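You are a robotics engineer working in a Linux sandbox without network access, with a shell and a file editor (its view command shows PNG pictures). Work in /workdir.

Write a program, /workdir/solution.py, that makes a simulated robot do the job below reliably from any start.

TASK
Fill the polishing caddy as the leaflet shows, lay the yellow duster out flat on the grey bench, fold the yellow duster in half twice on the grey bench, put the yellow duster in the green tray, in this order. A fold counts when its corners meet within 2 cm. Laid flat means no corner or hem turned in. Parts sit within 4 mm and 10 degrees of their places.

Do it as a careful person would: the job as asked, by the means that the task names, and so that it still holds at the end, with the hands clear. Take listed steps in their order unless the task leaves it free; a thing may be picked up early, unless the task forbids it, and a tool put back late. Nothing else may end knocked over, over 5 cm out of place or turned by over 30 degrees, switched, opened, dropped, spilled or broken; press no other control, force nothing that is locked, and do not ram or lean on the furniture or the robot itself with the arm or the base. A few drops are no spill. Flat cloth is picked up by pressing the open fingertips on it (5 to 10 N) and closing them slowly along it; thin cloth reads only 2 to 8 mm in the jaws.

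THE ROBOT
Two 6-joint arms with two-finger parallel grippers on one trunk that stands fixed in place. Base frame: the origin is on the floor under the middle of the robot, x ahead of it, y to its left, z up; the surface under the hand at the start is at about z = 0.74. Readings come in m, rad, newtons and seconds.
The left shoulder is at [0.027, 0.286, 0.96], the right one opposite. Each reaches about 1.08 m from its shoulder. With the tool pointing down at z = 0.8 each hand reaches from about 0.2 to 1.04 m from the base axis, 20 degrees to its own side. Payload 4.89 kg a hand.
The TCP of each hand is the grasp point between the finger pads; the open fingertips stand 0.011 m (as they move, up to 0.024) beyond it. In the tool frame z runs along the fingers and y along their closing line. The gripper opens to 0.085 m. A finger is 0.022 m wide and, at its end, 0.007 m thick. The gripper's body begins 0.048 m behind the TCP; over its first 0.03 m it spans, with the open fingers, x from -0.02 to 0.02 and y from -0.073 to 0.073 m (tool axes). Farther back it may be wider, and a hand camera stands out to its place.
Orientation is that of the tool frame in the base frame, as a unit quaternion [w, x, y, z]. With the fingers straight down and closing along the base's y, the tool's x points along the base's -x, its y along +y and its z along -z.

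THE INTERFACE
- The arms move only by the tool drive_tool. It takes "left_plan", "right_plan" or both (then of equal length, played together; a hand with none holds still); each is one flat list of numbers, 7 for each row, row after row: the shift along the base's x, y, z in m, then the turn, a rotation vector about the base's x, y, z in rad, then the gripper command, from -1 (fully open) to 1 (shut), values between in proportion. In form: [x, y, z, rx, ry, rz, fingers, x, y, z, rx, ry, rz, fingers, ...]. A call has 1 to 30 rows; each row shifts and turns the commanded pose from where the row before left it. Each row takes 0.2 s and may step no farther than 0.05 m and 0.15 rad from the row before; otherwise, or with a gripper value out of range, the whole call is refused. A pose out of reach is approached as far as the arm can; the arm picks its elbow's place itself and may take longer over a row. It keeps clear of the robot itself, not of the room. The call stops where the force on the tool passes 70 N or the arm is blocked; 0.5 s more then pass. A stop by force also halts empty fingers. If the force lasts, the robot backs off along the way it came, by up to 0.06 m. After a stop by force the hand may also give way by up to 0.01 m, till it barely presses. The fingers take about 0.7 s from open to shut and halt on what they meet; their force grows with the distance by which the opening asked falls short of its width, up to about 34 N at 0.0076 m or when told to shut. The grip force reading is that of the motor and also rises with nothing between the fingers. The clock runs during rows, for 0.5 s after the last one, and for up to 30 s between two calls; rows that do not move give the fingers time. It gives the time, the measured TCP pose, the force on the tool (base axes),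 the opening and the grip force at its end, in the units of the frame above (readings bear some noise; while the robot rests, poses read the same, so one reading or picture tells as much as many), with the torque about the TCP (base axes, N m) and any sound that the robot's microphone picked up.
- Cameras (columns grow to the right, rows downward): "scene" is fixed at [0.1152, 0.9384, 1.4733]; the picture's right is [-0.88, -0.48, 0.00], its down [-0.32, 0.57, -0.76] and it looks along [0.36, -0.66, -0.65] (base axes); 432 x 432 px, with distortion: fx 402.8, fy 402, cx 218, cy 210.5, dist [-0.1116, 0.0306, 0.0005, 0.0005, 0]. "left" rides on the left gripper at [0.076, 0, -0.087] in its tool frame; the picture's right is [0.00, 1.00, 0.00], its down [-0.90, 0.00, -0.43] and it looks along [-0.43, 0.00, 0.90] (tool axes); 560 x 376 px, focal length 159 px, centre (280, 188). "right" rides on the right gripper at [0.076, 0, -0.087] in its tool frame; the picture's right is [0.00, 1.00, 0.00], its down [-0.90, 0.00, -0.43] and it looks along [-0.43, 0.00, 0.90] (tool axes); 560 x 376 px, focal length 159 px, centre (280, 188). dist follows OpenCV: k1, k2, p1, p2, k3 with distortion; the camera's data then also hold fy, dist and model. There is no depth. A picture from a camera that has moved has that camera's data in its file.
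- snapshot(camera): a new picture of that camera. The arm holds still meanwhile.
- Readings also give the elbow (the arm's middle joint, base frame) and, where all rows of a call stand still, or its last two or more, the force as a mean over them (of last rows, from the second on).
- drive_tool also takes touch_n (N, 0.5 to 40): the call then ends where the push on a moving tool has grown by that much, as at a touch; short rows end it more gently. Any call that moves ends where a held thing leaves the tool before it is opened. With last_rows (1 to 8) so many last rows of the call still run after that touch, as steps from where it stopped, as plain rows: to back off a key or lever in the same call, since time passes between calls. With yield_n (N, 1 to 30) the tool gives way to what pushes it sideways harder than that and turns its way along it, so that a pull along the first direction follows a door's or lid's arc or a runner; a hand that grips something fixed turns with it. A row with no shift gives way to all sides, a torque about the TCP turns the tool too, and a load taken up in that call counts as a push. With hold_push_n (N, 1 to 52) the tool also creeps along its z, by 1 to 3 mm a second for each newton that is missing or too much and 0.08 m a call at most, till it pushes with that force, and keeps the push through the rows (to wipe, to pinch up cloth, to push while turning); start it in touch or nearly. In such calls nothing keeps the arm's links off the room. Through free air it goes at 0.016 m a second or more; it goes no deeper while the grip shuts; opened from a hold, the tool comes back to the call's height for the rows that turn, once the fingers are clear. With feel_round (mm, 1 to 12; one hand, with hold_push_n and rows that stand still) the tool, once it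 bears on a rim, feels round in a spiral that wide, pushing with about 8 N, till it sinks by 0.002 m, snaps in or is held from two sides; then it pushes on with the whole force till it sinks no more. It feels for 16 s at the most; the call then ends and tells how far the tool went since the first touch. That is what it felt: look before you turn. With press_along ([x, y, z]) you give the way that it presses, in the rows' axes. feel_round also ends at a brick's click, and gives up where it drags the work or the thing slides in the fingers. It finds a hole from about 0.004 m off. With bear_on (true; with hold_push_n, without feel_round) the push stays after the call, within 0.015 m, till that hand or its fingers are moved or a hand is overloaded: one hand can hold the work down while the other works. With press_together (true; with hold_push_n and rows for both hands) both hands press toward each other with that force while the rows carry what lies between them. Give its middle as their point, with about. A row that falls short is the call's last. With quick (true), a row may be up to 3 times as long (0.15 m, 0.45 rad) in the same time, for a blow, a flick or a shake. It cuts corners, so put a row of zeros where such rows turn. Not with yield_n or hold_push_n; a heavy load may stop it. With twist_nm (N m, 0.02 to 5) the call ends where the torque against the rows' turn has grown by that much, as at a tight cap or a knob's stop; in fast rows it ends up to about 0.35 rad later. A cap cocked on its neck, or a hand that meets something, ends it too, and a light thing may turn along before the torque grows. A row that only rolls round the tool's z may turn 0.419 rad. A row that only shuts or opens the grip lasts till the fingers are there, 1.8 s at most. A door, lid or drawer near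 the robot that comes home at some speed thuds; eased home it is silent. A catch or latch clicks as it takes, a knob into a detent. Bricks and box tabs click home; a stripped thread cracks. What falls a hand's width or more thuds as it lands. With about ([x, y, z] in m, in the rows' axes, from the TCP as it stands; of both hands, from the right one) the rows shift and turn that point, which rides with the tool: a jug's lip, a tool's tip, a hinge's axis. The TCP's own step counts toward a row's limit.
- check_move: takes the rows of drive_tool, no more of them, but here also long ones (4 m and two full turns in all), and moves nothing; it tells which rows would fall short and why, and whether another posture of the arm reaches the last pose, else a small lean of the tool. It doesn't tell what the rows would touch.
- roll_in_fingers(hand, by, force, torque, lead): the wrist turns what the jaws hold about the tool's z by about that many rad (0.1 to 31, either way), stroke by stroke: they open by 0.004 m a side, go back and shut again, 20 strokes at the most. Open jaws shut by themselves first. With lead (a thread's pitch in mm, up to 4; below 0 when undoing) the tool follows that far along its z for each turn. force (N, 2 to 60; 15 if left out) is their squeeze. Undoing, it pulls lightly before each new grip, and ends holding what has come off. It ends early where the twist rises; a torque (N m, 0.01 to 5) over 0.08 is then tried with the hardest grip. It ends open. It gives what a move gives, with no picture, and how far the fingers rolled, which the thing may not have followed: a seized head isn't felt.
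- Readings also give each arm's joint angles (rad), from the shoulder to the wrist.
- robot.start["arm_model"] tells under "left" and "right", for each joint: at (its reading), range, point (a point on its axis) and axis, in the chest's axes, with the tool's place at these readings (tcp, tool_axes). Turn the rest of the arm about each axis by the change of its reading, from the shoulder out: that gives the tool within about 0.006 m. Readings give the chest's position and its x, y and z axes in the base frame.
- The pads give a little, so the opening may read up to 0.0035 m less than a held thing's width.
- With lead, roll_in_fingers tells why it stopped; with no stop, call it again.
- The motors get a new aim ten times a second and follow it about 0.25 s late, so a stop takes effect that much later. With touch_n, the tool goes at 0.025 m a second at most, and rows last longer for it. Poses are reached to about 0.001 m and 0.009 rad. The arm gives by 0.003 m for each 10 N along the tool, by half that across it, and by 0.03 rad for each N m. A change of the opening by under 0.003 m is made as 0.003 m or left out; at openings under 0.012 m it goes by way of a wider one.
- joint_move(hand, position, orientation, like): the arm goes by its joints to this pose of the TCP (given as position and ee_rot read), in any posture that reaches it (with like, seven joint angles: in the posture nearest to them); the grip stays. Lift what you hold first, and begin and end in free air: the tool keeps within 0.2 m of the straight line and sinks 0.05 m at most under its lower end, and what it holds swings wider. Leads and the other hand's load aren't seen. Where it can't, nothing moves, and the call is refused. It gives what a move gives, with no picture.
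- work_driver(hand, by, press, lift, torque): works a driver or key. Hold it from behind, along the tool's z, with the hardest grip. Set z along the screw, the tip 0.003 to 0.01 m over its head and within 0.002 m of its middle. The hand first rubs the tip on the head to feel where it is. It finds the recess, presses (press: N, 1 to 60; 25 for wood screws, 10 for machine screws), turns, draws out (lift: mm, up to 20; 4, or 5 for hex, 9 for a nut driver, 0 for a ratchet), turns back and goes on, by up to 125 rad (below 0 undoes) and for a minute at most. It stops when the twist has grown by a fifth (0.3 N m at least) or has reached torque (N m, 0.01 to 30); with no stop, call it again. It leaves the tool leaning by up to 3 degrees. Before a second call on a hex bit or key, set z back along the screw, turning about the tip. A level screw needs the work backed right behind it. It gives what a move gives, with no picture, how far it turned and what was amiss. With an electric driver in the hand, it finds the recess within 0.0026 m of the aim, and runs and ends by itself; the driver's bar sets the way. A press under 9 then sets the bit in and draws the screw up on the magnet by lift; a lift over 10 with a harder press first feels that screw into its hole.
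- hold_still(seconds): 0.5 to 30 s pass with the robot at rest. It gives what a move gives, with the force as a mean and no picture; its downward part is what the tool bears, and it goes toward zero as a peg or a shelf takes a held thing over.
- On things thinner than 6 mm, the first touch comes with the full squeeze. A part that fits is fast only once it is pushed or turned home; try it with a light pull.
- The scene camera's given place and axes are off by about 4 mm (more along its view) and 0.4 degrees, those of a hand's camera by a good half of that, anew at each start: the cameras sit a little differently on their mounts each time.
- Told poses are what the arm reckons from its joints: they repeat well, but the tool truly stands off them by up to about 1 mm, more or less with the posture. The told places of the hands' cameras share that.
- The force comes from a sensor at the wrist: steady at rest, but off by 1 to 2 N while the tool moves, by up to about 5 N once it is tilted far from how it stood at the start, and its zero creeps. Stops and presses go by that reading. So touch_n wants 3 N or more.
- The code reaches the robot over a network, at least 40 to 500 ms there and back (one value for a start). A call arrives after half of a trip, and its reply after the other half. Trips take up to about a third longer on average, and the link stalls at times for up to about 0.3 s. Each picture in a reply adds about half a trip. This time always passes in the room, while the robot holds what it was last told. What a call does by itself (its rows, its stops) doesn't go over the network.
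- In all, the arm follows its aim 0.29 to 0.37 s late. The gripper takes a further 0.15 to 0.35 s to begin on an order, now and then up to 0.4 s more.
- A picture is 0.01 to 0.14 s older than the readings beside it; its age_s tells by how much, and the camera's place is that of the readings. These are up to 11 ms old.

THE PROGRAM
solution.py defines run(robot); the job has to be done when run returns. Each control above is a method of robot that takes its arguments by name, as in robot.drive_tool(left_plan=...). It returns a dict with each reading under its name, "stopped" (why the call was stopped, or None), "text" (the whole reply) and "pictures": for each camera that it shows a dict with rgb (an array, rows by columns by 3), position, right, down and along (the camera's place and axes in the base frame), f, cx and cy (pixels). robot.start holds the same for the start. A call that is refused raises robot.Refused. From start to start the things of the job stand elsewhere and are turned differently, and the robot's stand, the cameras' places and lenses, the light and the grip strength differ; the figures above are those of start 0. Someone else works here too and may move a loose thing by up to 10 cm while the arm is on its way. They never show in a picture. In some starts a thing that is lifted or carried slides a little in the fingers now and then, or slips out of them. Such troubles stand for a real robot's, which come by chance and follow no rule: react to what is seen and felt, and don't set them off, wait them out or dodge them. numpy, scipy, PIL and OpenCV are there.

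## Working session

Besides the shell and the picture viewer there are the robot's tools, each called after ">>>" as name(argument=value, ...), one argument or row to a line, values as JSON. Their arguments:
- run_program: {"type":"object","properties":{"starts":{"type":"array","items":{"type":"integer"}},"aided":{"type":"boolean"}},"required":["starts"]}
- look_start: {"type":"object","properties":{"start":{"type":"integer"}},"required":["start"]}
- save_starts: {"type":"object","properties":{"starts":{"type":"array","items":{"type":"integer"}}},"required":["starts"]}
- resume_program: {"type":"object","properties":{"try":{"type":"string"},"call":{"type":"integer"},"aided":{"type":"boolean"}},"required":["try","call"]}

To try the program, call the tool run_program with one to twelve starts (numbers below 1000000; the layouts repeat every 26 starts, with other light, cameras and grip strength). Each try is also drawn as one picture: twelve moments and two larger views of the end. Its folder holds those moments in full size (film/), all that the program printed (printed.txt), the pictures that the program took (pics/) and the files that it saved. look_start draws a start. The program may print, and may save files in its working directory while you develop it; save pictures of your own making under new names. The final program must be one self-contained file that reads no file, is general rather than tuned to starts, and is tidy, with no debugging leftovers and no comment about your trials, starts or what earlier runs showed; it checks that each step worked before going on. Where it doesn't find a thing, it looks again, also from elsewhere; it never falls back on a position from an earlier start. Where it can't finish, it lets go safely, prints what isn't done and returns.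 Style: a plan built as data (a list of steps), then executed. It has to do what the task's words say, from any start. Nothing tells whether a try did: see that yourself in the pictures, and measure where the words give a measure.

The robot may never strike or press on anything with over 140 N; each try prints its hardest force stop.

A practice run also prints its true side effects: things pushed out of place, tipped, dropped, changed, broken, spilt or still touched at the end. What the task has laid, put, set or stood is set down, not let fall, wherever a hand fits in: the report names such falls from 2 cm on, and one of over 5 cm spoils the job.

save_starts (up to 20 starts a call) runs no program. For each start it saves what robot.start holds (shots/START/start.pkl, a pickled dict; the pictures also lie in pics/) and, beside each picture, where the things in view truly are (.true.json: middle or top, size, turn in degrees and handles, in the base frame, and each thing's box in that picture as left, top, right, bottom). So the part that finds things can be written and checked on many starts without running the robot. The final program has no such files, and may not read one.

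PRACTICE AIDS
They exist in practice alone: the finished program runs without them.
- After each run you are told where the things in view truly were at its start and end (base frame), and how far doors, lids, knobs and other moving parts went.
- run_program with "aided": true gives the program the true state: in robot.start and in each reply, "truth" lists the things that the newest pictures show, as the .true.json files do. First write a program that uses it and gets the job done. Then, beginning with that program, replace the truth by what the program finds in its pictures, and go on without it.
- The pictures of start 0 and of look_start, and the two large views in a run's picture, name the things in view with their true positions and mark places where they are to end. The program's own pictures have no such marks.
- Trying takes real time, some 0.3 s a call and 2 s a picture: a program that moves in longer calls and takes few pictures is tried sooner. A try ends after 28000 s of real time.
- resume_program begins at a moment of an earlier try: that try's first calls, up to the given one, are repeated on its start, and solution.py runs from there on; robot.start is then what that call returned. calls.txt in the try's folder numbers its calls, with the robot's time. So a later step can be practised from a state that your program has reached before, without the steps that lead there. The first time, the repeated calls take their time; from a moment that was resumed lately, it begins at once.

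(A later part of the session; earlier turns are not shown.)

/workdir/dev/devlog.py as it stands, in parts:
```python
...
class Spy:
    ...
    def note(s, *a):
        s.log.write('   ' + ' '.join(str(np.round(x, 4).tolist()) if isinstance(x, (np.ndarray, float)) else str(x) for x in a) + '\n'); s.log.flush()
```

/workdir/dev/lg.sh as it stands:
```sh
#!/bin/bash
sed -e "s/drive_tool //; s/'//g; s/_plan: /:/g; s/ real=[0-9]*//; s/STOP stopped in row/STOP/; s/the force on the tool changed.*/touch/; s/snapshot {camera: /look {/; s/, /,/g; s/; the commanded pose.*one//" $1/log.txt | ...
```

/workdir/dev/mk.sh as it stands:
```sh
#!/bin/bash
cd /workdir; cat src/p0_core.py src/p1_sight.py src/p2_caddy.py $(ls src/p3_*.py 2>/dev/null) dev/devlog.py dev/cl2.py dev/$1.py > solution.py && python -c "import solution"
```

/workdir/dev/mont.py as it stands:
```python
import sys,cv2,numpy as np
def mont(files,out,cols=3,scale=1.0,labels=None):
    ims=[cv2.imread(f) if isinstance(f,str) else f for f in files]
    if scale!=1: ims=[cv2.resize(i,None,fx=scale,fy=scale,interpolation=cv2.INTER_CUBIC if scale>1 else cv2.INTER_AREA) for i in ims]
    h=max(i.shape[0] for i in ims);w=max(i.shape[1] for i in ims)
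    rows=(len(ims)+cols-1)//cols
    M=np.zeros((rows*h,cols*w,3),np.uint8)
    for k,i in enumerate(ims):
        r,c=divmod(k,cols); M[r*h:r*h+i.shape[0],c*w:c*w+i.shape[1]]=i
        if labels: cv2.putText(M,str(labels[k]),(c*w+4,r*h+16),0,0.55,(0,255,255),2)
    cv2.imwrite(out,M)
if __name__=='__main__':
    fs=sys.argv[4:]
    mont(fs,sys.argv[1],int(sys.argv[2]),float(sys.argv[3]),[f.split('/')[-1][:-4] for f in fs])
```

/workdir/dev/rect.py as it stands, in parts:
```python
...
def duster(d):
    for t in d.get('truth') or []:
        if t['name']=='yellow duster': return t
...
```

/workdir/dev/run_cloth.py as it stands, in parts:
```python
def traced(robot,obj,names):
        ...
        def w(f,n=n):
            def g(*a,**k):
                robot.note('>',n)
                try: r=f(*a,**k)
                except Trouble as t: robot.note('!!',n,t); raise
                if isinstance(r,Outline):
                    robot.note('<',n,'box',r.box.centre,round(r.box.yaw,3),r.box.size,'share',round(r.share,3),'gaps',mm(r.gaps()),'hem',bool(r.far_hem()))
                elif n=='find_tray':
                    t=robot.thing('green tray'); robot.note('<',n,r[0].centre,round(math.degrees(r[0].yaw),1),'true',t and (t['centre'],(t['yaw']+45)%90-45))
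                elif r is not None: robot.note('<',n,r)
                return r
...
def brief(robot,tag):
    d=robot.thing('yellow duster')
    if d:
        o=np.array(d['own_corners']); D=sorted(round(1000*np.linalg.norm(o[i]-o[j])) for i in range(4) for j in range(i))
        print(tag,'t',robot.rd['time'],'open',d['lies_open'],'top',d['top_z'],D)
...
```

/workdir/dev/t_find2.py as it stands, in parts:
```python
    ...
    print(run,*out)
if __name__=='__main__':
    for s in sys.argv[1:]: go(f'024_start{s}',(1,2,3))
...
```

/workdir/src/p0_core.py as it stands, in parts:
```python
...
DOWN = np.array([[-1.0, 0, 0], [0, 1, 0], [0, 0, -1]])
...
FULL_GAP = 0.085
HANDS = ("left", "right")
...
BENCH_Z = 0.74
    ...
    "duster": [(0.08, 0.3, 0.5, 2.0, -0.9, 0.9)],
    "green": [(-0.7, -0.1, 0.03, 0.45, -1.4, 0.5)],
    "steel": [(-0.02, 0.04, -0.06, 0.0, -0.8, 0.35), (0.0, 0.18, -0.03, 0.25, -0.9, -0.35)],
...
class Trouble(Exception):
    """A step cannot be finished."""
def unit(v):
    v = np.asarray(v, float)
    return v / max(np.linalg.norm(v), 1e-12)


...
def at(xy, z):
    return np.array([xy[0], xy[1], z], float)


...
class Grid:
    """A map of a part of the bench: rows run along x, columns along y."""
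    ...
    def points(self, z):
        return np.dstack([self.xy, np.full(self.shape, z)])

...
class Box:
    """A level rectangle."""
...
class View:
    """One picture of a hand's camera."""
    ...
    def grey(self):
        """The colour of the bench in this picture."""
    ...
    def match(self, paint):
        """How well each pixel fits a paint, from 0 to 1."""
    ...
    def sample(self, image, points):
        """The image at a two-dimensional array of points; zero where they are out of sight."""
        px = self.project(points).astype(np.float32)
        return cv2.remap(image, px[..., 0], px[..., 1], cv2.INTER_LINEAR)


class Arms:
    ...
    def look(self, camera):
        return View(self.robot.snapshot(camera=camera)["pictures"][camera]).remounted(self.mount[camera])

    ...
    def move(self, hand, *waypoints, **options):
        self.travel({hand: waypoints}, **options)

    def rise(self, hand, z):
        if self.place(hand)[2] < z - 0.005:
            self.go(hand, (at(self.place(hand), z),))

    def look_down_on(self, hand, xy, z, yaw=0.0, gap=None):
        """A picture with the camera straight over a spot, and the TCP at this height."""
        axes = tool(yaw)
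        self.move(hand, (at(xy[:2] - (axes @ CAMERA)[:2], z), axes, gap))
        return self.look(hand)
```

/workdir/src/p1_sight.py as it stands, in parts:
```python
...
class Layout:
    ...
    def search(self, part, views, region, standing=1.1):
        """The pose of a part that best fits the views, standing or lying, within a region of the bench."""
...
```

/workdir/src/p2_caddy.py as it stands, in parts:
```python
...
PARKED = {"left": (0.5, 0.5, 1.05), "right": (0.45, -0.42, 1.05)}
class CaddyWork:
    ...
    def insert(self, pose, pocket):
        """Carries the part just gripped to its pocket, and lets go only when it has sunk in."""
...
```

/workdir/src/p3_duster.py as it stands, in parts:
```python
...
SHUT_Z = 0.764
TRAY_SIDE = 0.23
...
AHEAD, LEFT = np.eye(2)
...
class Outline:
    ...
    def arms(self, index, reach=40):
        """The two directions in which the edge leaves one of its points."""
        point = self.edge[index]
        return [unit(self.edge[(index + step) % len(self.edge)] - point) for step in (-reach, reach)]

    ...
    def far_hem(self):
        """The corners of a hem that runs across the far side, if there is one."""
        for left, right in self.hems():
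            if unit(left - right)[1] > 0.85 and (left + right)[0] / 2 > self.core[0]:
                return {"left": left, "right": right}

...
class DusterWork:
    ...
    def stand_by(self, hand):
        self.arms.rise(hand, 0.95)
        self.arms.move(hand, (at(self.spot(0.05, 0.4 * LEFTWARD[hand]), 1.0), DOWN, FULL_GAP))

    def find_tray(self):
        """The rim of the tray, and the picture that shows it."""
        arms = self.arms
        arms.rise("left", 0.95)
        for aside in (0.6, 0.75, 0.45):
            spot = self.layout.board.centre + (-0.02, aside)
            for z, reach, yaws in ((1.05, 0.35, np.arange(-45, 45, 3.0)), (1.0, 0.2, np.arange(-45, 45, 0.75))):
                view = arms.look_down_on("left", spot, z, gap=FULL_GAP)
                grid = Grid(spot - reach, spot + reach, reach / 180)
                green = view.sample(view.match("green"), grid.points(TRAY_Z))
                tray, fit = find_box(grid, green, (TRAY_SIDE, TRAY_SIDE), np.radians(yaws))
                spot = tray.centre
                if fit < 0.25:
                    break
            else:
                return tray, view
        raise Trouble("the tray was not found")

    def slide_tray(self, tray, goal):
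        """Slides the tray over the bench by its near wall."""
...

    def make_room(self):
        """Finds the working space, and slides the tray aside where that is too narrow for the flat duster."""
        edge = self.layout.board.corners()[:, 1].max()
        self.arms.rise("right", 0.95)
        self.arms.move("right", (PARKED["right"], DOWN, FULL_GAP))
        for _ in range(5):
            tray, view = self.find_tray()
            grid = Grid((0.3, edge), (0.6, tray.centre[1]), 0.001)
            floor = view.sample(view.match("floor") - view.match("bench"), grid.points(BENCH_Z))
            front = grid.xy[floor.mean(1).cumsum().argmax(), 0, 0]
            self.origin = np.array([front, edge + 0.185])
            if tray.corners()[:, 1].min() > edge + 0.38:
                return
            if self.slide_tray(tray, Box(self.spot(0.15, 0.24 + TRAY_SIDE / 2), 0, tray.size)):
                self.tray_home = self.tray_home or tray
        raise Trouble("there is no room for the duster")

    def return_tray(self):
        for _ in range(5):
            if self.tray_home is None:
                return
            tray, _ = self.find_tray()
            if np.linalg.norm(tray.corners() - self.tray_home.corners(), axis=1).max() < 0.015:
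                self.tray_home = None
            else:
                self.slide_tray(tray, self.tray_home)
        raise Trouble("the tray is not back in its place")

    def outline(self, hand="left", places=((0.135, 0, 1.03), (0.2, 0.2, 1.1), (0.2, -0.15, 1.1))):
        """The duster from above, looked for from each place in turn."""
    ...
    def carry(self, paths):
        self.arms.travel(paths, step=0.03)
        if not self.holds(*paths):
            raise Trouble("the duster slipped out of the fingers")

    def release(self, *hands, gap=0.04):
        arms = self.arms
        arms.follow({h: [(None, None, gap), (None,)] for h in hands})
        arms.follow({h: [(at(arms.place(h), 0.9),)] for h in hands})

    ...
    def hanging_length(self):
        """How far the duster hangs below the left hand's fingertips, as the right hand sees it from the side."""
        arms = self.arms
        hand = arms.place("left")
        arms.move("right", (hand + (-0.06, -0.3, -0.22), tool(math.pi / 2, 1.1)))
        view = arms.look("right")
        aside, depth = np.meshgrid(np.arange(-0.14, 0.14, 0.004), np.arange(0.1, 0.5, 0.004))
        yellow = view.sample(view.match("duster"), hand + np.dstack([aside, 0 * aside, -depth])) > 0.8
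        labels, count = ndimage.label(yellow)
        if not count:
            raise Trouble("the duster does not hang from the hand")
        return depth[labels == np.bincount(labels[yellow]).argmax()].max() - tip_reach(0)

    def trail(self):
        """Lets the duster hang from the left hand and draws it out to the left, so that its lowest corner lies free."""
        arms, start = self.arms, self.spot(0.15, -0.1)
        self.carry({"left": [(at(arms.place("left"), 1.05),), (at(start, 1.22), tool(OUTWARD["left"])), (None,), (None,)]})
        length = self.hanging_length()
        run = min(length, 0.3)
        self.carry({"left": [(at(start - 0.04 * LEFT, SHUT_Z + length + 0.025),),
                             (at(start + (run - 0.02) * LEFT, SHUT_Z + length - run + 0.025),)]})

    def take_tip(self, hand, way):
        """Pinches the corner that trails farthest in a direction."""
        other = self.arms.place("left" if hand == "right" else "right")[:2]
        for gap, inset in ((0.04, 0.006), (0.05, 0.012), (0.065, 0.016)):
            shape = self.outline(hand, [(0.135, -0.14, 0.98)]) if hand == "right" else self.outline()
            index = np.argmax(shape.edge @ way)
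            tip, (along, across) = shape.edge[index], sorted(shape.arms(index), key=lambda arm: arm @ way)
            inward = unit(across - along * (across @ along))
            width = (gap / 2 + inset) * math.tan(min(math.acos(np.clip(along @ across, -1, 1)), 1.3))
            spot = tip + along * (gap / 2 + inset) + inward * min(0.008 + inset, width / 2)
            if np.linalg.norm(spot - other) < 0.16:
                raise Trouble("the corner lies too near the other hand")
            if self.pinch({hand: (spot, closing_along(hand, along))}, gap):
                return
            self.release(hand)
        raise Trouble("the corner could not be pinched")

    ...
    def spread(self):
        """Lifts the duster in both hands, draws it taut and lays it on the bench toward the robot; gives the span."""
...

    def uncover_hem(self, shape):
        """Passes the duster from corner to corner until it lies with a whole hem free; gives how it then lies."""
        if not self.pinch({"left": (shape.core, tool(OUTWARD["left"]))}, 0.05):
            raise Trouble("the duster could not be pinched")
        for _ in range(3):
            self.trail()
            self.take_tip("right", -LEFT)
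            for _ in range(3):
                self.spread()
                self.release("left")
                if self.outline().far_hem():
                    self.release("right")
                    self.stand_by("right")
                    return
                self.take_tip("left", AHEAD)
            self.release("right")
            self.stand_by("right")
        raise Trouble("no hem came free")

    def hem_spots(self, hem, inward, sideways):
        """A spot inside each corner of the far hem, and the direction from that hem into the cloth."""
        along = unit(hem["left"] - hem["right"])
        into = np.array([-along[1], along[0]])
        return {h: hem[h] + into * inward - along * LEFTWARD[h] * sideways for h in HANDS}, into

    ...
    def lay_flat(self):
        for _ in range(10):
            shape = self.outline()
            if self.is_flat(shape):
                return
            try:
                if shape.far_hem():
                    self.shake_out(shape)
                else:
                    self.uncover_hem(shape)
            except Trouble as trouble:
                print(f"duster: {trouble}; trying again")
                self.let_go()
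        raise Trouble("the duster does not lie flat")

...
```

```bash
cd /workdir && for s in 0 10 17 18 25 11; do grep -h "origin\|mount" runs/030_start$s/log.txt | cut -c1-150; done; dev/lg.sh runs/030_start17 30 100 230 | grep -v "^#.*left:[0-9]*}\|^#.*right:[0-9]*} " | head -60
```

```text
   mount [-0.001, 0.0027, 0.0021, 0.0004, -0.002, 0.0041] [0.6904, -0.1305] 33
   mount [0.0005, -0.0005, 0.0038, 0.0003, 0.0025, 0.004] [0.6892, -0.1308] 31
   origin [0.3, 0.1944]
   mount [0.0012, 0.0012, -0.0004, 0.0017, 0.0001, 0.0004] [0.7411, -0.0292] 33
   mount [-0.0009, -0.0012, -0.0024, -0.0053, -0.003, -0.0014] [0.7406, -0.0299] 33
   origin [0.445, 0.294]
   mount [0.0017, -0.0013, 0.0001, -0.0018, 0.0016, -0.0] [0.6902, -0.1306] 33
   mount [-0.0015, 0.0001, -0.0005, 0.0016, -0.0049, -0.0006] [0.6896, -0.1295] 31
   origin [0.393, 0.1919]
   mount [-0.0001, -0.0003, 0.0044, -0.001, 0.002, 0.0011] [0.6906, -0.1304] 33
   mount [-0.0014, -0.0024, -0.002, 0.0019, -0.0006, -0.0039] [0.69, -0.13] 31
   origin [0.392, 0.1957]
   mount [0.002, -0.0001, -0.0008, 0.0017, -0.0025, -0.0007] [0.6913, -0.2303] 33
   mount [-0.0009, 0.0006, -0.0001, 0.003, -0.0068, 0.0001] [0.6907, -0.2306] 20
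   origin [0.397, 0.0895]
   mount [-0.001, -0.0006, 0.0046, -0.0025, 0.0022, -0.0002] [0.7395, -0.2293] 33
   mount [-0.003, 0.0022, -0.0016, 0.0017, -0.0013, -0.0007] [0.7408, -0.2287] 16
   origin [0.3, 0.0961]
#28 t= look {left}  snap012 open=0.23 top=0.799 own=[[0.668,0.274,0.741],[0.73,0.233,0.746],[0.525,0.215,0.741],[0.516,0.26,0.741]]
#30 t= look {left}  snap013 open=0.23 top=0.799 own=[[0.668,0.274,0.741],[0.73,0.233,0.746],[0.525,0.215,0.741],[0.516,0.26,0.741]]
   < find_tray [0.5356,0.459] -4.5 true ([0.536,0.459,0.751],-5.0)
   > slide_tray
#32 t=68.0 {left:1,touch_n: 4} left:p=[0.4218,0.4671,0.7754] F=[-0.7,-0.2,0.3] gap=0.0295 gf=0.0
   < slide_tray True
   > find_tray
#38 t= look {left}  snap014 open=0.23 top=0.799 own=[[0.668,0.274,0.741],[0.73,0.233,0.746],[0.525,0.215,0.741],[0.516,0.26,0.741]]
#40 t= look {left}  snap015 open=0.23 top=0.799 own=[[0.668,0.274,0.741],[0.73,0.233,0.746],[0.525,0.215,0.741],[0.516,0.26,0.741]]
   < find_tray [0.5427,0.5486] 0.0 true ([0.544,0.548,0.751],0.0)
   > outline
#42 t= look {left}  snap016 open=0.23 top=0.799 own=[[0.668,0.274,0.741],[0.73,0.233,0.746],[0.525,0.215,0.741],[0.516,0.26,0.741]]
   < outline box [0.6247,0.2346] 0.557 [0.1803,0.1681] share 0.214 gaps [32,13,24,28] hem False
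   > uncover_hem
   > pinch
#44 t=93.2 {left:1,touch_n: 4} left:p=[0.6129,0.2185,0.7651] F=[-0.9,0.1,2.8] gap=0.0504 gf=0.2 STOP 1 (left hand): touch
#45 t=98.5 {left:8,hold_push_n: 7} left:p=[0.6124,0.2187,0.7678] F=[-0.6,0.1,6.4] gap=0.0043 gf=22.8
   < pinch True
   > trail
   > hanging_length
#49 t= look {right}  snap017 open=0.13 top=1.221 own=[[0.596,0.147,1.08],[0.569,0.042,0.99],[0.506,0.096,1.127],[0.518,0.127,1.092]]
   < hanging_length 0.1716
   > take_tip
   > outline
#52 t= look {right}  snap018 open=0.24 top=0.798 own=[[0.613,0.226,0.741],[0.56,0.06,0.744],[0.466,0.228,0.747],[0.542,0.208,0.743]]
   < outline box [0.5335,0.189] -0.178 [0.1438,0.2421] share 0.199 gaps [12,36,75,20] hem False
   !! take_tip the corner lies too near the other hand
   !! uncover_hem the corner lies too near the other hand
   > let_go
   > outline
#59 t= look {left}  snap019 open=0.25 top=0.797 own=[[0.615,0.225,0.741],[0.561,0.062,0.744],[0.459,0.216,0.742],[0.544,0.207,0.745]]
   < outline box [0.5315,0.1932] -0.215 [0.1497,0.2442] share 0.231 gaps [20,43,81,18] hem False
   > uncover_hem
   > pinch
#61 t=141.4 {left:1,touch_n: 4} left:p=[0.5443,0.223,0.7659] F=[0.2,0.1,1.9] gap=0.0504 gf=0.1 STOP 1 (left hand): touch
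#62 t=146.0 {left:8,hold_push_n: 7} left:p=[0.5439,0.2223,0.7707] F=[-1.4,-1.2,8.5] gap=0.0092 gf=22.9
   < pinch True
   > trail
   > hanging_length
#66 t= look {right}  snap020 open=0.13 top=1.244 own=[[0.589,0.144,1.07],[0.559,0.045,1.055],[0.518,0.112,1.139],[0.545,0.075,1.193]]
   < hanging_length 0.1276
   > take_tip
   > outline
```

```bash
cd /workdir && cat > dev/t3.py <<'E'
import sys,time,pickle,glob; sys.path.insert(0,'/workdir/dev')
exec(''.join(open('/workdir/src/'+f).read() for f in ('p0_core.py','p1_sight.py','p2_caddy.py','p3_duster.py')))
from mont import mont
def load(f):
    if '*' in f: f=glob.glob(f)[0]
    d=pickle.load(open(f,'rb')); cam=f.split('_')[-1][:-4]; return d,View(d['pictures'][cam])
def T(d): return {t['name']:t for t in d['truth']}
def bgr(v): return v.rgb[...,::-1].copy()
E
python - <<'E'
exec(open('dev/t3.py').read())
ims=[]
for s in (0,11,17):
    d,v=load(f'runs/030_start{s}/snap013*'); ims.append(bgr(v))
    print(s,v.tone[5,200:360:40].round(2).tolist(),v.tone[25,200:360:40].round(2).tolist())
ims.append(bgr(load('runs/030_start17/snap017*')[1]))
mont(ims,'view/a.png',2)
E
```

```text
0 [[0.0, -0.0, 0.09000000357627869], [-0.009999999776482582, -0.0, 0.09000000357627869], [-0.019999999552965164, 0.009999999776482582, 0.009999999776482582], [0.009999999776482582, 0.019999999552965164, -0.18000000715255737]] [[-0.009999999776482582, 0.0, 0.11999999731779099], [0.0, 0.009999999776482582, 0.05999999865889549], [-0.3799999952316284, 0.33000001311302185, -0.3400000035762787], [-0.18000000715255737, 0.17000000178813934, 0.11999999731779099]]
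11 [[0.019999999552965164, 0.019999999552965164, 0.03999999910593033], [0.009999999776482582, -0.009999999776482582, 0.12999999523162842], [0.009999999776482582, 0.0, 0.05999999865889549], [0.009999999776482582, -0.009999999776482582, -0.009999999776482582]] [[0.009999999776482582, 0.0, 0.11999999731779099], [-0.029999999329447746, 0.0, 0.07000000029802322], [0.019999999552965164, -0.009999999776482582, 0.019999999552965164], [0.009999999776482582, -0.009999999776482582, -0.07000000029802322]]
17 [[0.029999999329447746, 0.05999999865889549, -1.6299999952316284], [0.15000000596046448, 0.3700000047683716, -0.4000000059604645], [0.1599999964237213, 0.36000001430511475, -0.23999999463558197], [0.15000000596046448, 0.3400000035762787, -0.18000000715255737]] [[0.009999999776482582, 0.0, 0.11999999731779099], [-0.41999998688697815, 0.3499999940395355, -0.550000011920929], [-0.07000000029802322, 0.07999999821186066, 0.019999999552965164], [0.0, 0.0, -0.10000000149011612]]
```

View /workdir/view/a.png

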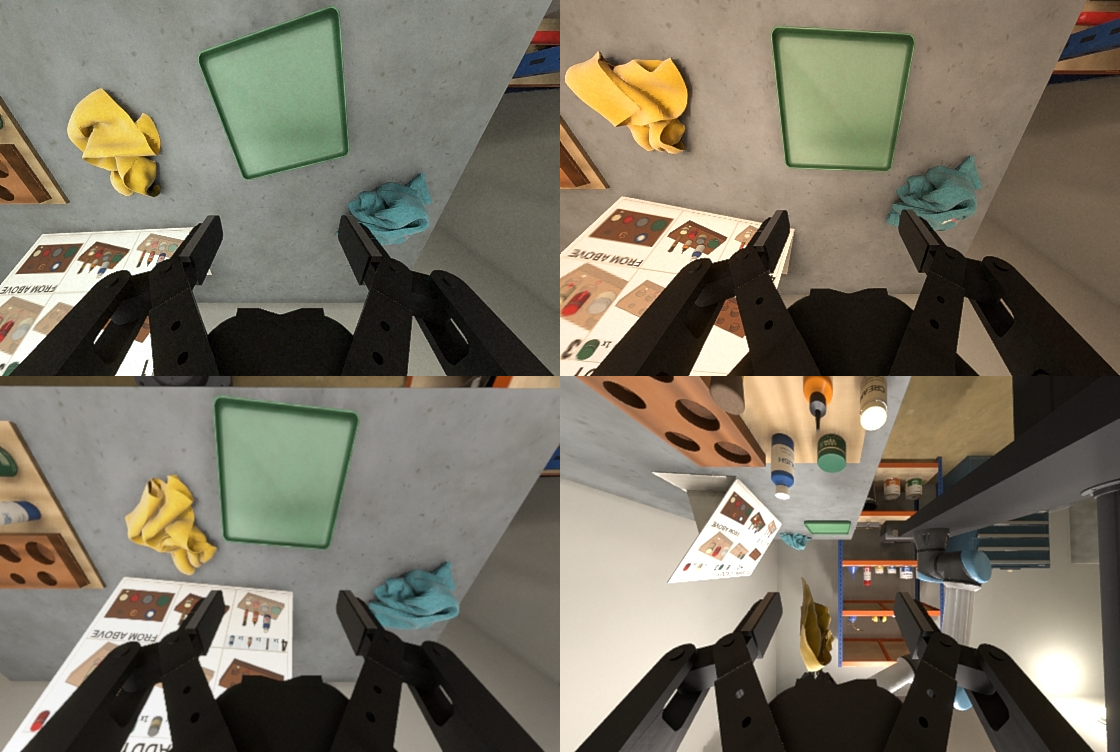

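```bash
cd /workdir && python - <<'E'
exec(open('dev/t3.py').read())
ims=[]
for s in (0,10,17,18,25):
    L=open(f'runs/030_start{s}/log.txt').read().split('\n')
    ks=[L[i+2].split('snap')[-1][:3] for i,l in enumerate(L) if '> hanging_length' in l and 'snap' in L[i+2]]
    for k in ks[:2]:
        d,v=load(f'runs/030_start{s}/snap{k}*'); 
        t=v.tone; m=(t[...,1]>0.55)&(t[...,0]>0.03)&(t[...,0]<0.36)
        sub=m[120:310,200:310]
        print(s,k,v.grey(),np.percentile(t[120:310,200:310][sub],[2,50,98],axis=0).round(2).T.tolist())
        c=bgr(v)[100:330,190:330]; mm=np.uint8(255*v.match('duster'))[100:330,190:330]
        ims+=[np.hstack([c,np.dstack([mm,mm,np.uint8(255*m)[100:330,190:330]])])]
mont(ims,'view/a.png',5)
E
```

```text
0 015 [149. 149. 142.] [[0.18, 0.3, 0.36], [0.57, 1.3, 1.89], [-1.77, -0.68, 0.26]]
0 018 [135. 135. 128.] [[0.2, 0.27, 0.35], [0.57, 0.92, 1.48], [-1.86, -0.55, 0.13]]
10 017 [149. 142. 133.] [[0.2, 0.27, 0.35], [0.58, 1.07, 1.76], [-1.42, -0.46, 0.17]]
10 019 [148. 141. 133.] [[0.19, 0.27, 0.35], [0.59, 1.18, 1.81], [-1.34, -0.45, 0.19]]
17 017 [160. 157. 150.] [[0.18, 0.29, 0.35], [0.56, 1.07, 1.76], [-1.13, -0.6, 0.24]]
17 020 [133. 130. 124.] [[0.19, 0.26, 0.35], [0.57, 0.93, 1.67], [-0.79, -0.27, 0.19]]
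18 017 [133. 134. 126.] [[0.19, 0.28, 0.35], [0.58, 1.19, 1.74], [-1.1, -0.42, 0.27]]
18 020 [140. 140. 133.] [[0.21, 0.29, 0.34], [0.59, 1.25, 1.68], [-1.53, -0.54, 0.01]]
25 017 [152. 152. 147.] [[0.19, 0.27, 0.35], [0.57, 1.15, 1.69], [-0.94, -0.4, 0.28]]
25 020 [153. 152. 148.] [[0.18, 0.25, 0.35], [0.58, 1.03, 1.76], [-1.17, -0.37, 0.17]]
```

View /workdir/view/a.png

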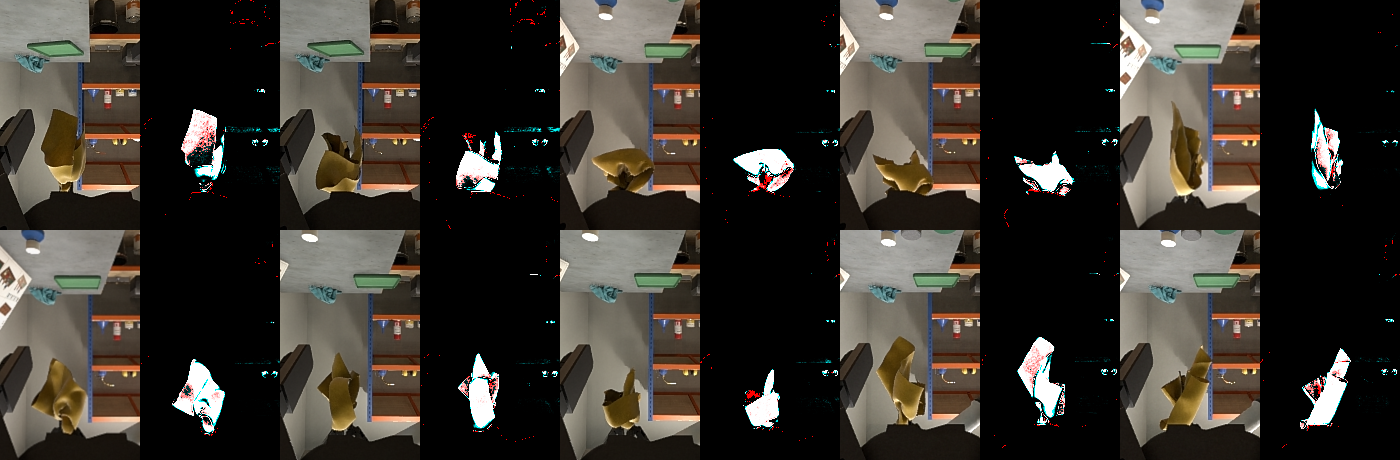

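```bash
cd /workdir && python - <<'E'
def sub(f,a,b,cnt=1):
    s=open(f).read(); assert a in s,a; open(f,'w').write(s.replace(a,b,cnt))
sub('src/p0_core.py','''    "green":''','''    "duster in shade": [(0.1, 0.42, 0.6, 2.0, -2.2, 0.9)],
    "green":''')
f='src/p3_duster.py'
s=open(f).read()
a=s.index('    def make_room'); b=s.index('    def return_tray')
s=s[:a]+'''    def find_space(self):
        """Finds the bench's front edge beside the board, where the working space begins."""
        corners = self.layout.board.corners()
        spot = np.array([corners[:, 0].min(), corners[:, 1].max() + 0.185])
        view = self.arms.look_down_on("left", spot, 1.0, gap=FULL_GAP)
        grid = Grid(spot - (0.14, 0.17), spot + (0.1, 0.17), 0.001)
        beyond = view.sample(view.match("floor") - view.match("bench"), grid.points(BENCH_Z)).mean(1).cumsum()
        if beyond.max() < 5:
            raise Trouble("the bench's edge was not found")
        self.origin = np.array([grid.xy[beyond.argmax(), 0, 0], spot[1]])

    def make_room(self):
        """Slides the tray aside where the working space is too narrow for the flat duster."""
        self.arms.rise("right", 0.95)
        self.arms.move("right", (PARKED["right"], DOWN, FULL_GAP))
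        self.find_space()
        for _ in range(5):
            tray = self.find_tray()
            if tray.corners()[:, 1].min() > self.origin[1] + 0.195:
                return
            if self.slide_tray(tray, Box(self.spot(0.15, 0.24 + TRAY_SIDE / 2), 0, tray.size)):
                self.tray_home = self.tray_home or tray
        raise Trouble("there is no room for the duster")

'''+s[b:]
s=s.replace('''"""The rim of the tray, and the picture that shows it."""''','''"""The rim of the tray."""''').replace('return tray, view','return tray').replace('tray, _ = self.find_tray()','tray = self.find_tray()')
s=s.replace('view.sample(view.match("duster"), hand +','view.sample(view.match("duster in shade"), hand +')
s=s.replace('''        self.carry({"left": [(at(start - 0.04 * LEFT, SHUT_Z + length + 0.025),),
                             (at(start + (run - 0.02) * LEFT, SHUT_Z + length - run + 0.025),)]})
''','''        self.carry({"left": [(at(start - 0.04 * LEFT, SHUT_Z + length + 0.025),),
                             (at(start + (run - 0.02) * LEFT, SHUT_Z + length - run + 0.02),)]})
        return length
''')
s=s.replace('''    def take_tip(self, hand, way):
        """Pinches the corner that trails farthest in a direction."""''','''    def take_tip(self, hand, way=None):
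        """Pinches the corner that trails farthest in a direction, or else the one that stands out most."""''')
s=s.replace('''            index = np.argmax(shape.edge @ way)
''','''            if way is None:
                way = unit(max(shape.edge - shape.core, key=np.linalg.norm))
            index = np.argmax(shape.edge @ way)
''')
a=s.index('    def uncover_hem'); b=s.index('    def hem_spots')
s=s[:a]+'''    def uncover_hem(self):
        """Passes the duster from corner to corner until it lies with a whole hem free."""
        self.take_tip("left")
        for _ in range(5):
            if self.trail() < 0.25:
                self.release("left")
                self.stand_by("right")
                self.take_tip("left", -LEFT)
                continue
            self.take_tip("right", -LEFT)
            for _ in range(3):
                self.spread()
                self.release("left")
                if self.outline().far_hem():
                    self.release("right")
                    self.stand_by("right")
                    return
                self.take_tip("left", AHEAD)
            self.release("right")
            self.stand_by("right")
        raise Trouble("no hem came free")

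'''+s[b:]
s=s.replace('self.uncover_hem(shape)','self.uncover_hem()').replace('for _ in range(10):\n            shape','for _ in range(6):\n            shape')
open(f,'w').write(s)
sub('dev/run_cloth.py',"r[0].centre,round(math.degrees(r[0].yaw),1)","r.centre,round(math.degrees(r.yaw),1)")
sub('dev/run_cloth.py',"                elif r is not None: robot.note('<',n,r)","                elif r is not None: robot.note('<',n,r,*([robot.rd[h+'_finger_gap'] for h in HANDS] if n=='pinch' else []))")
E
cat > dev/story.py <<'E'
import sys,re
exec(open('/workdir/dev/t3.py').read())
def story(run):
    out=[];ims=[];last=None;names=[]
    for l in open(run+'/log.txt'):
        l=l.strip()
        m=re.search(r'snap(\d+) ?(open=\S+)?',l)
        if l.startswith('#') and 'snapshot' in l: last=re.search(r' snap(\d+)',l).group(1); op=re.search(r'open=(\S+)',l); op=op and op.group(1)
        if l.startswith('#') and 'STOP' in l and 'as much as was asked' not in l: out.append('[STOP '+l.split('STOP')[1][14:70]+']')
        if l.startswith('< outline'): out.append(f'({last}:{op})'); ims.append(last)
        elif l.startswith(('< hanging','< spread')): out.append(l[2:3].upper()+'='+l.split()[-1][:5])
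        elif l.startswith('< pinch'): out.append('pinch '+' '.join(x for x in l.split()[2:] if x!='True' and (x=='False' or float(x)<0.02)))
        elif l.startswith('!!') and not l.startswith(('!! uncover',)): out.append(l)
        elif l.startswith(('> uncover','> shake','> fold','> put','> slide','> let_go')): out.append('|'+l[2:].upper())
    return ' '.join(out),ims
def top(run,k,size=0.56,px=200,origin=None):
    d,v=load(f'{run}/snap{int(k):03d}*'); t=T(d).get('yellow duster')
    c=np.array(t['centre'][:2]) if origin is None else origin
    g=Grid(c-size/2,c+size/2,size/px); im=v.sample(bgr(v),g.points(0.742))
    if t:
        for i,o in enumerate(t['own_corners']):
            p=g.index(o)[::-1].round().astype(int); cv2.circle(im,tuple(p.tolist()),3,[(0,0,255),(255,0,0),(255,0,255),(0,160,0)][i],-1 if o[2]<0.75 else 1)
    return im[::-1,::-1].copy()
if __name__=='__main__':
    ims=[];lab=[]
    for r in sys.argv[2:]:
        for run in sorted(glob.glob('runs/'+r)):
            s,ks=story(run); print(run[5:],s,'\n')
            n=int(sys.argv[1])
            if n:
                ks=ks[:n]; ims+=[top(run,k,0.5,170) for k in ks]+[np.zeros((171,171,3),np.uint8)]*(-len(ks)%9); lab+=[run.split('start')[1]+':'+k.lstrip('0') for k in ks]+['']*(-len(ks)%9)
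    if ims: mont(ims,'view/a.png',9,1,lab)
E
dev/mk.sh run_cloth
```

```text
(no output)
```

>>> run_program(
  starts=[0,10,17,18,24,11],
  aided=true,
)

```text
start 0: the program ran to its end; ended at 491 s after 225 calls; force stops 0; side effects: duster on the floor; picture: runs/031_start0/film.png
truly, at the start (base frame, m): green wax tin middle [0.573, -0.024, 0.767], turned 94.0 degrees; steel wool roll middle [0.454, -0.105, 0.773], turned 47.0 degrees; red touch-up pot middle [0.496, -0.189, 0.769], turned -54.0 degrees; cream touch-up pot middle [0.58, -0.095, 0.769], turned -169.0 degrees; blue polish bottle middle [0.522, -0.119, 0.797], turned -61.0 degrees; orange oil bottle middle [0.592, -0.148, 0.795], turned -45.0 degrees; round dusting brush middle [0.56, -0.21, 0.801], turned -90.0 degrees; yellow duster middle [0.647, 0.205, 0.757], its own corners [[0.722, 0.246, 0.741], [0.747, 0.159, 0.746], [0.585, 0.23, 0.742], [0.57, 0.266, 0.741]], 26% lying open; grey bench top [0.795, 0.2, 0.74], turned -90.0 degrees; duster tray top [0.566, 0.535, 0.744], turned -76.0 degrees; caddy board middle [0.605, -0.13, 0.751], turned -90.0 degrees; polishing caddy middle [0.69, -0.13, 0.761], turned -90.0 degrees
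truly, at the end (base frame, m): green wax tin middle [0.573, -0.024, 0.767], turned 94.0 degrees; steel wool roll middle [0.454, -0.105, 0.773], turned 47.0 degrees; red touch-up pot middle [0.496, -0.189, 0.769], turned -54.0 degrees; cream touch-up pot middle [0.58, -0.095, 0.769], turned -169.0 degrees; blue polish bottle middle [0.522, -0.119, 0.797], turned -61.0 degrees; orange oil bottle middle [0.592, -0.148, 0.795], turned -45.0 degrees; round dusting brush middle [0.56, -0.21, 0.801], turned -90.0 degrees; yellow duster middle [0.378, 0.15, 0.009], its own corners [[0.262, 0.173, 0.026], [0.422, 0.306, 0.001], [0.239, 0.14, 0.005], [0.489, 0.063, 0.02]], 40% lying open; grey bench top [0.795, 0.2, 0.74], turned -90.0 degrees; duster tray top [0.566, 0.535, 0.744], turned -76.0 degrees; caddy board middle [0.605, -0.13, 0.751], turned -90.0 degrees; polishing caddy middle [0.69, -0.13, 0.761], turned -90.0 degrees; caddy leaflet middle [0.952, 0.099, 0.873], turned -87.0 degrees
make_room t 45.2 open 0.26 top 0.806 [39, 91, 138, 153, 177, 207]
duster: the corner lies too near the other hand; trying again
TROUBLE the duster was not found

start 10: the program ran to its end; ended at 633 s after 245 calls; force stops 0; side effects: duster tray was pushed out of place; picture: runs/031_start10/film.png
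truly, at the start (base frame, m): green wax tin middle [0.482, 0.089, 0.765], turned 102.0 degrees; steel wool roll middle [0.552, -0.037, 0.773], turned -155.0 degrees; red touch-up pot middle [0.642, -0.16, 0.769], turned 169.0 degrees; cream touch-up pot middle [0.553, -0.145, 0.769], turned -126.0 degrees; blue polish bottle middle [0.61, 0.05, 0.797], turned -90.0 degrees; orange oil bottle middle [0.637, -0.008, 0.795], turned 125.0 degrees; round dusting brush middle [0.61, -0.11, 0.801], turned -90.0 degrees; yellow duster middle [0.667, 0.32, 0.763], its own corners [[0.718, 0.352, 0.741], [0.752, 0.27, 0.741], [0.701, 0.326, 0.791], [0.64, 0.415, 0.757]], 20% lying open; grey bench top [0.845, 0.3, 0.74], turned -90.0 degrees; duster tray top [0.64, 0.504, 0.744], turned -85.0 degrees; green tray middle [0.64, 0.504, 0.751], turned -85.0 degrees; caddy board middle [0.655, -0.03, 0.751], turned -90.0 degrees; polishing caddy middle [0.74, -0.03, 0.761], turned -90.0 degrees; caddy leaflet middle [0.937, 0.364, 0.873], turned -105.0 degrees
truly, at the end (base frame, m): green wax tin middle [0.48, 0.089, 0.765], turned 101.0 degrees; steel wool roll middle [0.552, -0.037, 0.773], turned -155.0 degrees; red touch-up pot middle [0.642, -0.16, 0.769], turned 169.0 degrees; cream touch-up pot middle [0.553, -0.145, 0.769], turned -126.0 degrees; blue polish bottle middle [0.61, 0.05, 0.797], turned -90.0 degrees; orange oil bottle middle [0.637, -0.008, 0.795], turned 125.0 degrees; round dusting brush middle [0.61, -0.11, 0.801], turned -90.0 degrees; yellow duster middle [0.598, 0.309, 0.754], its own corners [[0.577, 0.232, 0.767], [0.656, 0.235, 0.746], [0.579, 0.239, 0.758], [0.593, 0.307, 0.76]], 27% lying open; grey bench top [0.845, 0.3, 0.74], turned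 -90.0 degrees; duster tray top [0.595, 0.649, 0.744], turned -90.0 degrees; green tray middle [0.595, 0.649, 0.751], turned -90.0 degrees; caddy board middle [0.655, -0.03, 0.751], turned -90.0 degrees; polishing caddy middle [0.74, -0.03, 0.761], turned -90.0 degrees
make_room t 80.6 open 0.2 top 0.796 [53, 88, 89, 111, 125, 194]
duster: the left hand fell short of its aim; trying again
duster: the left hand fell short of its aim; trying again
duster: the left hand fell short of its aim; trying again
duster: the left hand fell short of its aim; trying again
duster: the left hand fell short of its aim; trying again
duster: the right hand fell short of its aim; trying again
TROUBLE the duster does not lie flat

start 17: the program ran to its end; ended at 409 s after 171 calls; force stops 0; side effects: none; picture: runs/031_start17/film.png
truly, at the start (base frame, m): green wax tin middle [0.496, -0.04, 0.767], turned -74.0 degrees; steel wool roll middle [0.558, -0.286, 0.769], turned -97.0 degrees; red touch-up pot middle [0.626, -0.314, 0.756], turned 176.0 degrees; cream touch-up pot middle [0.441, -0.131, 0.769], turned 114.0 degrees; blue polish bottle middle [0.581, -0.047, 0.797], turned 28.0 degrees; orange oil bottle middle [0.502, -0.173, 0.795], turned 118.0 degrees; round dusting brush middle [0.56, -0.21, 0.801], turned -90.0 degrees; yellow duster middle [0.619, 0.231, 0.757], its own corners [[0.668, 0.274, 0.741], [0.73, 0.233, 0.746], [0.525, 0.215, 0.741], [0.516, 0.26, 0.741]], 23% lying open; grey bench top [0.795, 0.2, 0.74], turned -90.0 degrees; duster tray top [0.536, 0.459, 0.744], turned -95.0 degrees; caddy board middle [0.605, -0.13, 0.751], turned -90.0 degrees; polishing caddy middle [0.69, -0.13, 0.761], turned -90.0 degrees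; caddy leaflet middle [0.855, 0.271, 0.873], turned -96.0 degrees; green tray middle [0.536, 0.459, 0.751], turned -95.0 degrees
truly, at the end (base frame, m): green wax tin middle [0.496, -0.04, 0.767], turned -74.0 degrees; steel wool roll middle [0.558, -0.286, 0.769], turned -97.0 degrees; red touch-up pot middle [0.626, -0.314, 0.756], turned 176.0 degrees; cream touch-up pot middle [0.441, -0.131, 0.769], turned 114.0 degrees; blue polish bottle middle [0.581, -0.047, 0.797], turned 28.0 degrees; orange oil bottle middle [0.502, -0.173, 0.795], turned 118.0 degrees; round dusting brush middle [0.56, -0.21, 0.801], turned -90.0 degrees; yellow duster middle [0.538, 0.464, 0.755], its own corners [[0.602, 0.387, 0.745], [0.588, 0.417, 0.745], [0.523, 0.398, 0.745], [0.582, 0.428, 0.782]], 21% lying open; grey bench top [0.795, 0.2, 0.74], turned -90.0 degrees; duster tray top [0.536, 0.461, 0.744], turned -95.0 degrees; green tray middle [0.536, 0.461, 0.751], turned -95.0 degrees; caddy board middle [0.605, -0.13, 0.751], turned -90.0 degrees; caddy leaflet middle [0.855, 0.271, 0.873], turned -96.0 degrees; polishing caddy middle [0.69, -0.13, 0.761], turned -90.0 degrees; teal painting t-shirt middle [0.801, 0.787, 0.771], its own corners (two of the hem, then the upper outer ends) [[0.767, 0.774, 0.747], [0.794, 0.771, 0.741], [0.858, 0.702, 0.741], [0.773, 0.889, 0.741]], the middle of its top edge [0.844, 0.805, 0.742], 21% lying open
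make_room t 83.8 open 0.23 top 0.799 [46, 74, 153, 155, 206, 216]
lay_flat t 273.3 open 1.0 top 0.762 [305, 307, 313, 316, 430, 447]
fold_once t 312.6 open 0.42 top 0.757 [36, 49, 287, 287, 313, 318]
fold_again t 345.3 open 0.22 top 0.788 [11, 32, 38, 59, 63, 66]
return_tray t 372.3 open 0.22 top 0.788 [11, 32, 38, 59, 63, 66]
put_in_tray t 408.0 open 0.21 top 0.787 [33, 39, 59, 68, 76, 80]

start 18: the program ran to its end; ended at 729 s after 328 calls; force stops 0; side effects: none; picture: runs/031_start18/film.png
truly, at the start (base frame, m): green wax tin middle [0.477, -0.035, 0.767], turned -90.0 degrees; steel wool roll middle [0.491, -0.166, 0.773], turned 174.0 degrees; red touch-up pot middle [0.578, -0.263, 0.769], turned 111.0 degrees; cream touch-up pot middle [0.452, -0.253, 0.769], turned -31.0 degrees; blue polish bottle middle [0.574, -0.077, 0.797], turned -126.0 degrees; orange oil bottle middle [0.495, -0.101, 0.795], turned 71.0 degrees; round dusting brush middle [0.56, -0.21, 0.801], turned -90.0 degrees; yellow duster middle [0.574, 0.238, 0.763], its own corners [[0.611, 0.283, 0.741], [0.676, 0.244, 0.741], [0.542, 0.253, 0.802], [0.534, 0.31, 0.752]], 18% lying open; grey bench top [0.795, 0.2, 0.74], turned -90.0 degrees; duster tray top [0.572, 0.428, 0.744], turned -87.0 degrees; caddy board middle [0.605, -0.13, 0.751], turned -90.0 degrees; polishing caddy middle [0.69, -0.13, 0.761], turned -90.0 degrees; caddy leaflet middle [0.939, 0.12, 0.873], turned -79.0 degrees; green tray middle [0.572, 0.428, 0.751], turned -87.0 degrees
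truly, at the end (base frame, m): green wax tin middle [0.477, -0.035, 0.767], turned -90.0 degrees; steel wool roll middle [0.491, -0.166, 0.773], turned 174.0 degrees; red touch-up pot middle [0.578, -0.263, 0.769], turned 111.0 degrees; cream touch-up pot middle [0.452, -0.253, 0.769], turned -31.0 degrees; blue polish bottle middle [0.574, -0.077, 0.797], turned -126.0 degrees; orange oil bottle middle [0.495, -0.101, 0.795], turned 71.0 degrees; round dusting brush middle [0.56, -0.21, 0.801], turned -90.0 degrees; yellow duster middle [0.571, 0.412, 0.752], its own corners [[0.639, 0.322, 0.745], [0.618, 0.351, 0.752], [0.627, 0.33, 0.75], [0.631, 0.328, 0.747]], 24% lying open; grey bench top [0.795, 0.2, 0.74], turned -90.0 degrees; duster tray top [0.572, 0.429, 0.744], turned -87.0 degrees; green tray middle [0.572, 0.429, 0.751], turned -87.0 degrees; caddy board middle [0.605, -0.13, 0.751], turned -90.0 degrees; polishing caddy middle [0.69, -0.13, 0.761], turned -90.0 degrees
make_room t 67.7 open 0.18 top 0.807 [76, 86, 88, 97, 148, 162]
duster: the duster slipped out of the fingers; trying again
duster: the duster slipped out of the fingers; trying again
duster: the duster slipped out of the fingers; trying again
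lay_flat t 623.5 open 0.98 top 0.749 [313, 313, 314, 316, 442, 446]
fold_once t 655.4 open 0.5 top 0.756 [8, 10, 310, 314, 314, 318]
fold_again t 679.3 open 0.26 top 0.766 [4, 10, 11, 13, 14, 20]
return_tray t 700.6 open 0.26 top 0.766 [4, 10, 11, 13, 14, 20]
put_in_tray t 728.4 open 0.24 top 0.781 [5, 10, 15, 23, 27, 36]

start 24: the program ran to its end; ended at 377 s after 163 calls; force stops 0; side effects: duster on the floor; picture: runs/031_start24/film.png
truly, at the start (base frame, m): green wax tin middle [0.522, -0.045, 0.767], turned -72.0 degrees; steel wool roll middle [0.477, -0.113, 0.773], turned -90.0 degrees; red touch-up pot middle [0.447, -0.208, 0.769], turned -118.0 degrees; cream touch-up pot middle [0.495, -0.308, 0.756], turned -3.0 degrees; blue polish bottle middle [0.542, -0.114, 0.797], turned -170.0 degrees; orange oil bottle middle [0.497, -0.178, 0.795], turned -97.0 degrees; round dusting brush middle [0.56, -0.21, 0.801], turned -90.0 degrees; yellow duster middle [0.536, 0.174, 0.761], its own corners [[0.587, 0.218, 0.741], [0.634, 0.13, 0.741], [0.504, 0.206, 0.788], [0.512, 0.245, 0.741]], 22% lying open; grey bench top [0.795, 0.2, 0.74], turned -90.0 degrees; duster tray top [0.551, 0.547, 0.744], turned -90.0 degrees; caddy leaflet middle [0.854, 0.294, 0.873], turned -87.0 degrees; caddy board middle [0.605, -0.13, 0.751], turned -90.0 degrees; polishing caddy middle [0.69, -0.13, 0.761], turned -90.0 degrees
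truly, at the end (base frame, m): green wax tin middle [0.522, -0.045, 0.767], turned -72.0 degrees; steel wool roll middle [0.477, -0.113, 0.773], turned -90.0 degrees; red touch-up pot middle [0.447, -0.208, 0.769], turned -118.0 degrees; cream touch-up pot middle [0.495, -0.308, 0.756], turned -3.0 degrees; blue polish bottle middle [0.542, -0.114, 0.797], turned -170.0 degrees; orange oil bottle middle [0.497, -0.178, 0.795], turned -97.0 degrees; round dusting brush middle [0.56, -0.21, 0.801], turned -90.0 degrees; yellow duster middle [0.392, 0.108, 0.017], its own corners [[0.301, 0.219, 0.001], [0.434, 0.154, 0.001], [0.413, 0.116, 0.014], [0.336, 0.112, 0.004]], 28% lying open; grey bench top [0.795, 0.2, 0.74], turned -90.0 degrees; duster tray top [0.551, 0.547, 0.744], turned -90.0 degrees; caddy board middle [0.605, -0.13, 0.751], turned -90.0 degrees; polishing caddy middle [0.69, -0.13, 0.761], turned -90.0 degrees; caddy leaflet middle [0.854, 0.294, 0.873], turned -87.0 degrees
make_room t 48.8 open 0.22 top 0.804 [62, 80, 96, 100, 158, 168]
duster: the corner lies too near the other hand; trying again
duster: the duster slipped out of the fingers; trying again
duster: the duster was not found; trying again
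TROUBLE the duster was not found

start 11: the program ran to its end; ended at 337 s after 172 calls; force stops 0; side effects: none; picture: runs/031_start11/film.png
truly, at the start (base frame, m): green wax tin middle [0.564, -0.113, 0.767], turned 115.0 degrees; steel wool roll middle [0.527, -0.213, 0.773], turned -90.0 degrees; red touch-up pot middle [0.505, -0.281, 0.769], turned 140.0 degrees; cream touch-up pot middle [0.5, -0.404, 0.756], turned -1.0 degrees; blue polish bottle middle [0.635, -0.171, 0.797], turned -71.0 degrees; orange oil bottle middle [0.572, -0.361, 0.795], turned 58.0 degrees; round dusting brush middle [0.61, -0.31, 0.801], turned -90.0 degrees; yellow duster middle [0.645, 0.101, 0.762], its own corners [[0.706, 0.128, 0.744], [0.728, 0.044, 0.742], [0.65, 0.128, 0.789], [0.571, 0.176, 0.746]], 20% lying open; grey bench top [0.845, 0.1, 0.74], turned -90.0 degrees; duster tray top [0.655, 0.464, 0.744], turned -92.0 degrees; caddy board middle [0.655, -0.23, 0.751], turned -90.0 degrees; polishing caddy middle [0.74, -0.23, 0.761], turned -90.0 degrees
truly, at the end (base frame, m): green wax tin middle [0.564, -0.113, 0.767], turned 115.0 degrees; steel wool roll middle [0.527, -0.213, 0.773], turned -90.0 degrees; red touch-up pot middle [0.505, -0.281, 0.769], turned 140.0 degrees; cream touch-up pot middle [0.5, -0.404, 0.756], turned -1.0 degrees; blue polish bottle middle [0.635, -0.171, 0.797], turned -71.0 degrees; orange oil bottle middle [0.572, -0.361, 0.795], turned 58.0 degrees; round dusting brush middle [0.61, -0.31, 0.801], turned -90.0 degrees; yellow duster middle [0.654, 0.483, 0.758], its own corners [[0.726, 0.407, 0.745], [0.727, 0.413, 0.745], [0.684, 0.43, 0.753], [0.701, 0.424, 0.745]], 20% lying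 open; grey bench top [0.845, 0.1, 0.74], turned -90.0 degrees; duster tray top [0.654, 0.464, 0.744], turned -92.0 degrees; green tray middle [0.654, 0.464, 0.751], turned -92.0 degrees; caddy board middle [0.655, -0.23, 0.751], turned -90.0 degrees; teal painting t-shirt middle [0.851, 0.687, 0.771], its own corners (two of the hem, then the upper outer ends) [[0.817, 0.674, 0.747], [0.844, 0.671, 0.741], [0.908, 0.602, 0.741], [0.823, 0.789, 0.741]], the middle of its top edge [0.894, 0.705, 0.742], 21% lying open; polishing caddy middle [0.74, -0.23, 0.761], turned -90.0 degrees
make_room t 48.6 open 0.2 top 0.799 [72, 87, 102, 124, 143, 205]
lay_flat t 250.8 open 1.0 top 0.746 [313, 316, 316, 316, 444, 448]
fold_once t 279.5 open 0.42 top 0.759 [5, 17, 310, 312, 316, 319]
fold_again t 301.0 open 0.23 top 0.777 [25, 26, 31, 35, 38, 53]
return_tray t 301.0 open 0.23 top 0.777 [25, 26, 31, 35, 38, 53]
put_in_tray t 337.2 open 0.2 top 0.787 [6, 20, 28, 30, 47, 49]
```

```bash
cd /workdir && python dev/story.py 27 031_start11 031_start17 031_start24
```

```text
031_start11 (015:0.2) |UNCOVER_HEM (016:0.2) pinch 0.0088 H=0.403 (018:0.36) pinch 0.0033 0.0029 S=0.397 (019:0.42) (020:0.42) pinch 0.0029 0.0029 S=0.206 (021:0.74) (022:0.76) |SHAKE_OUT pinch 0.0024 0.0033 S=0.282 (023:0.64) (024:0.98) |SHAKE_OUT pinch 0.0024 0.0024 S=0.279 (025:0.74) (026:1.0) |FOLD_ONCE (027:1.0) pinch 0.0024 0.0024 (028:0.42) |FOLD_AGAIN (029:0.42) pinch 0.004 (030:0.23) |PUT_IN_TRAY (033:0.23) pinch 0.0079 

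031_start17 |SLIDE_TRAY (017:0.23) |UNCOVER_HEM (018:0.23) pinch 0.004 H=0.319 (020:0.35) pinch 0.004 0.002 S=0.315 (021:0.43) (022:0.43) pinch 0.004 0.002 S=0.273 (023:0.87) (024:0.88) |SHAKE_OUT pinch 0.0023 0.0032 S=0.286 (025:0.72) (026:1.0) |FOLD_ONCE (027:1.0) pinch 0.0023 0.0023 (028:0.42) |FOLD_AGAIN (029:0.42) pinch 0.0049 (030:0.22) |SLIDE_TRAY |PUT_IN_TRAY (037:0.22) pinch 0.0068 

031_start24 (015:0.22) |UNCOVER_HEM (016:0.22) pinch 0.0036 H=0.287 (018:0.29) pinch 0.0036 0.002 S=0.275 (019:0.44) (020:0.44) !! take_tip the corner lies too near the other hand |LET_GO (021:0.45) |UNCOVER_HEM (022:0.45) pinch 0.002 H=0.347 (024:0.32) pinch 0.002 0.0024 S=0.319 (025:0.43) (026:0.43) pinch 0.0044 0.0024 !! spread the duster slipped out of the fingers |LET_GO (027:0.31) |UNCOVER_HEM (028:0.31) pinch 0.0028 H=0.279 (030:0.29) pinch 0.0028 0.006 S=0.311 (031:0.3) (032:0.3) pinch 0.0032 0.0024 S=0.286 !! outline the duster was not found |LET_GO !! outline the duster was not found 
```

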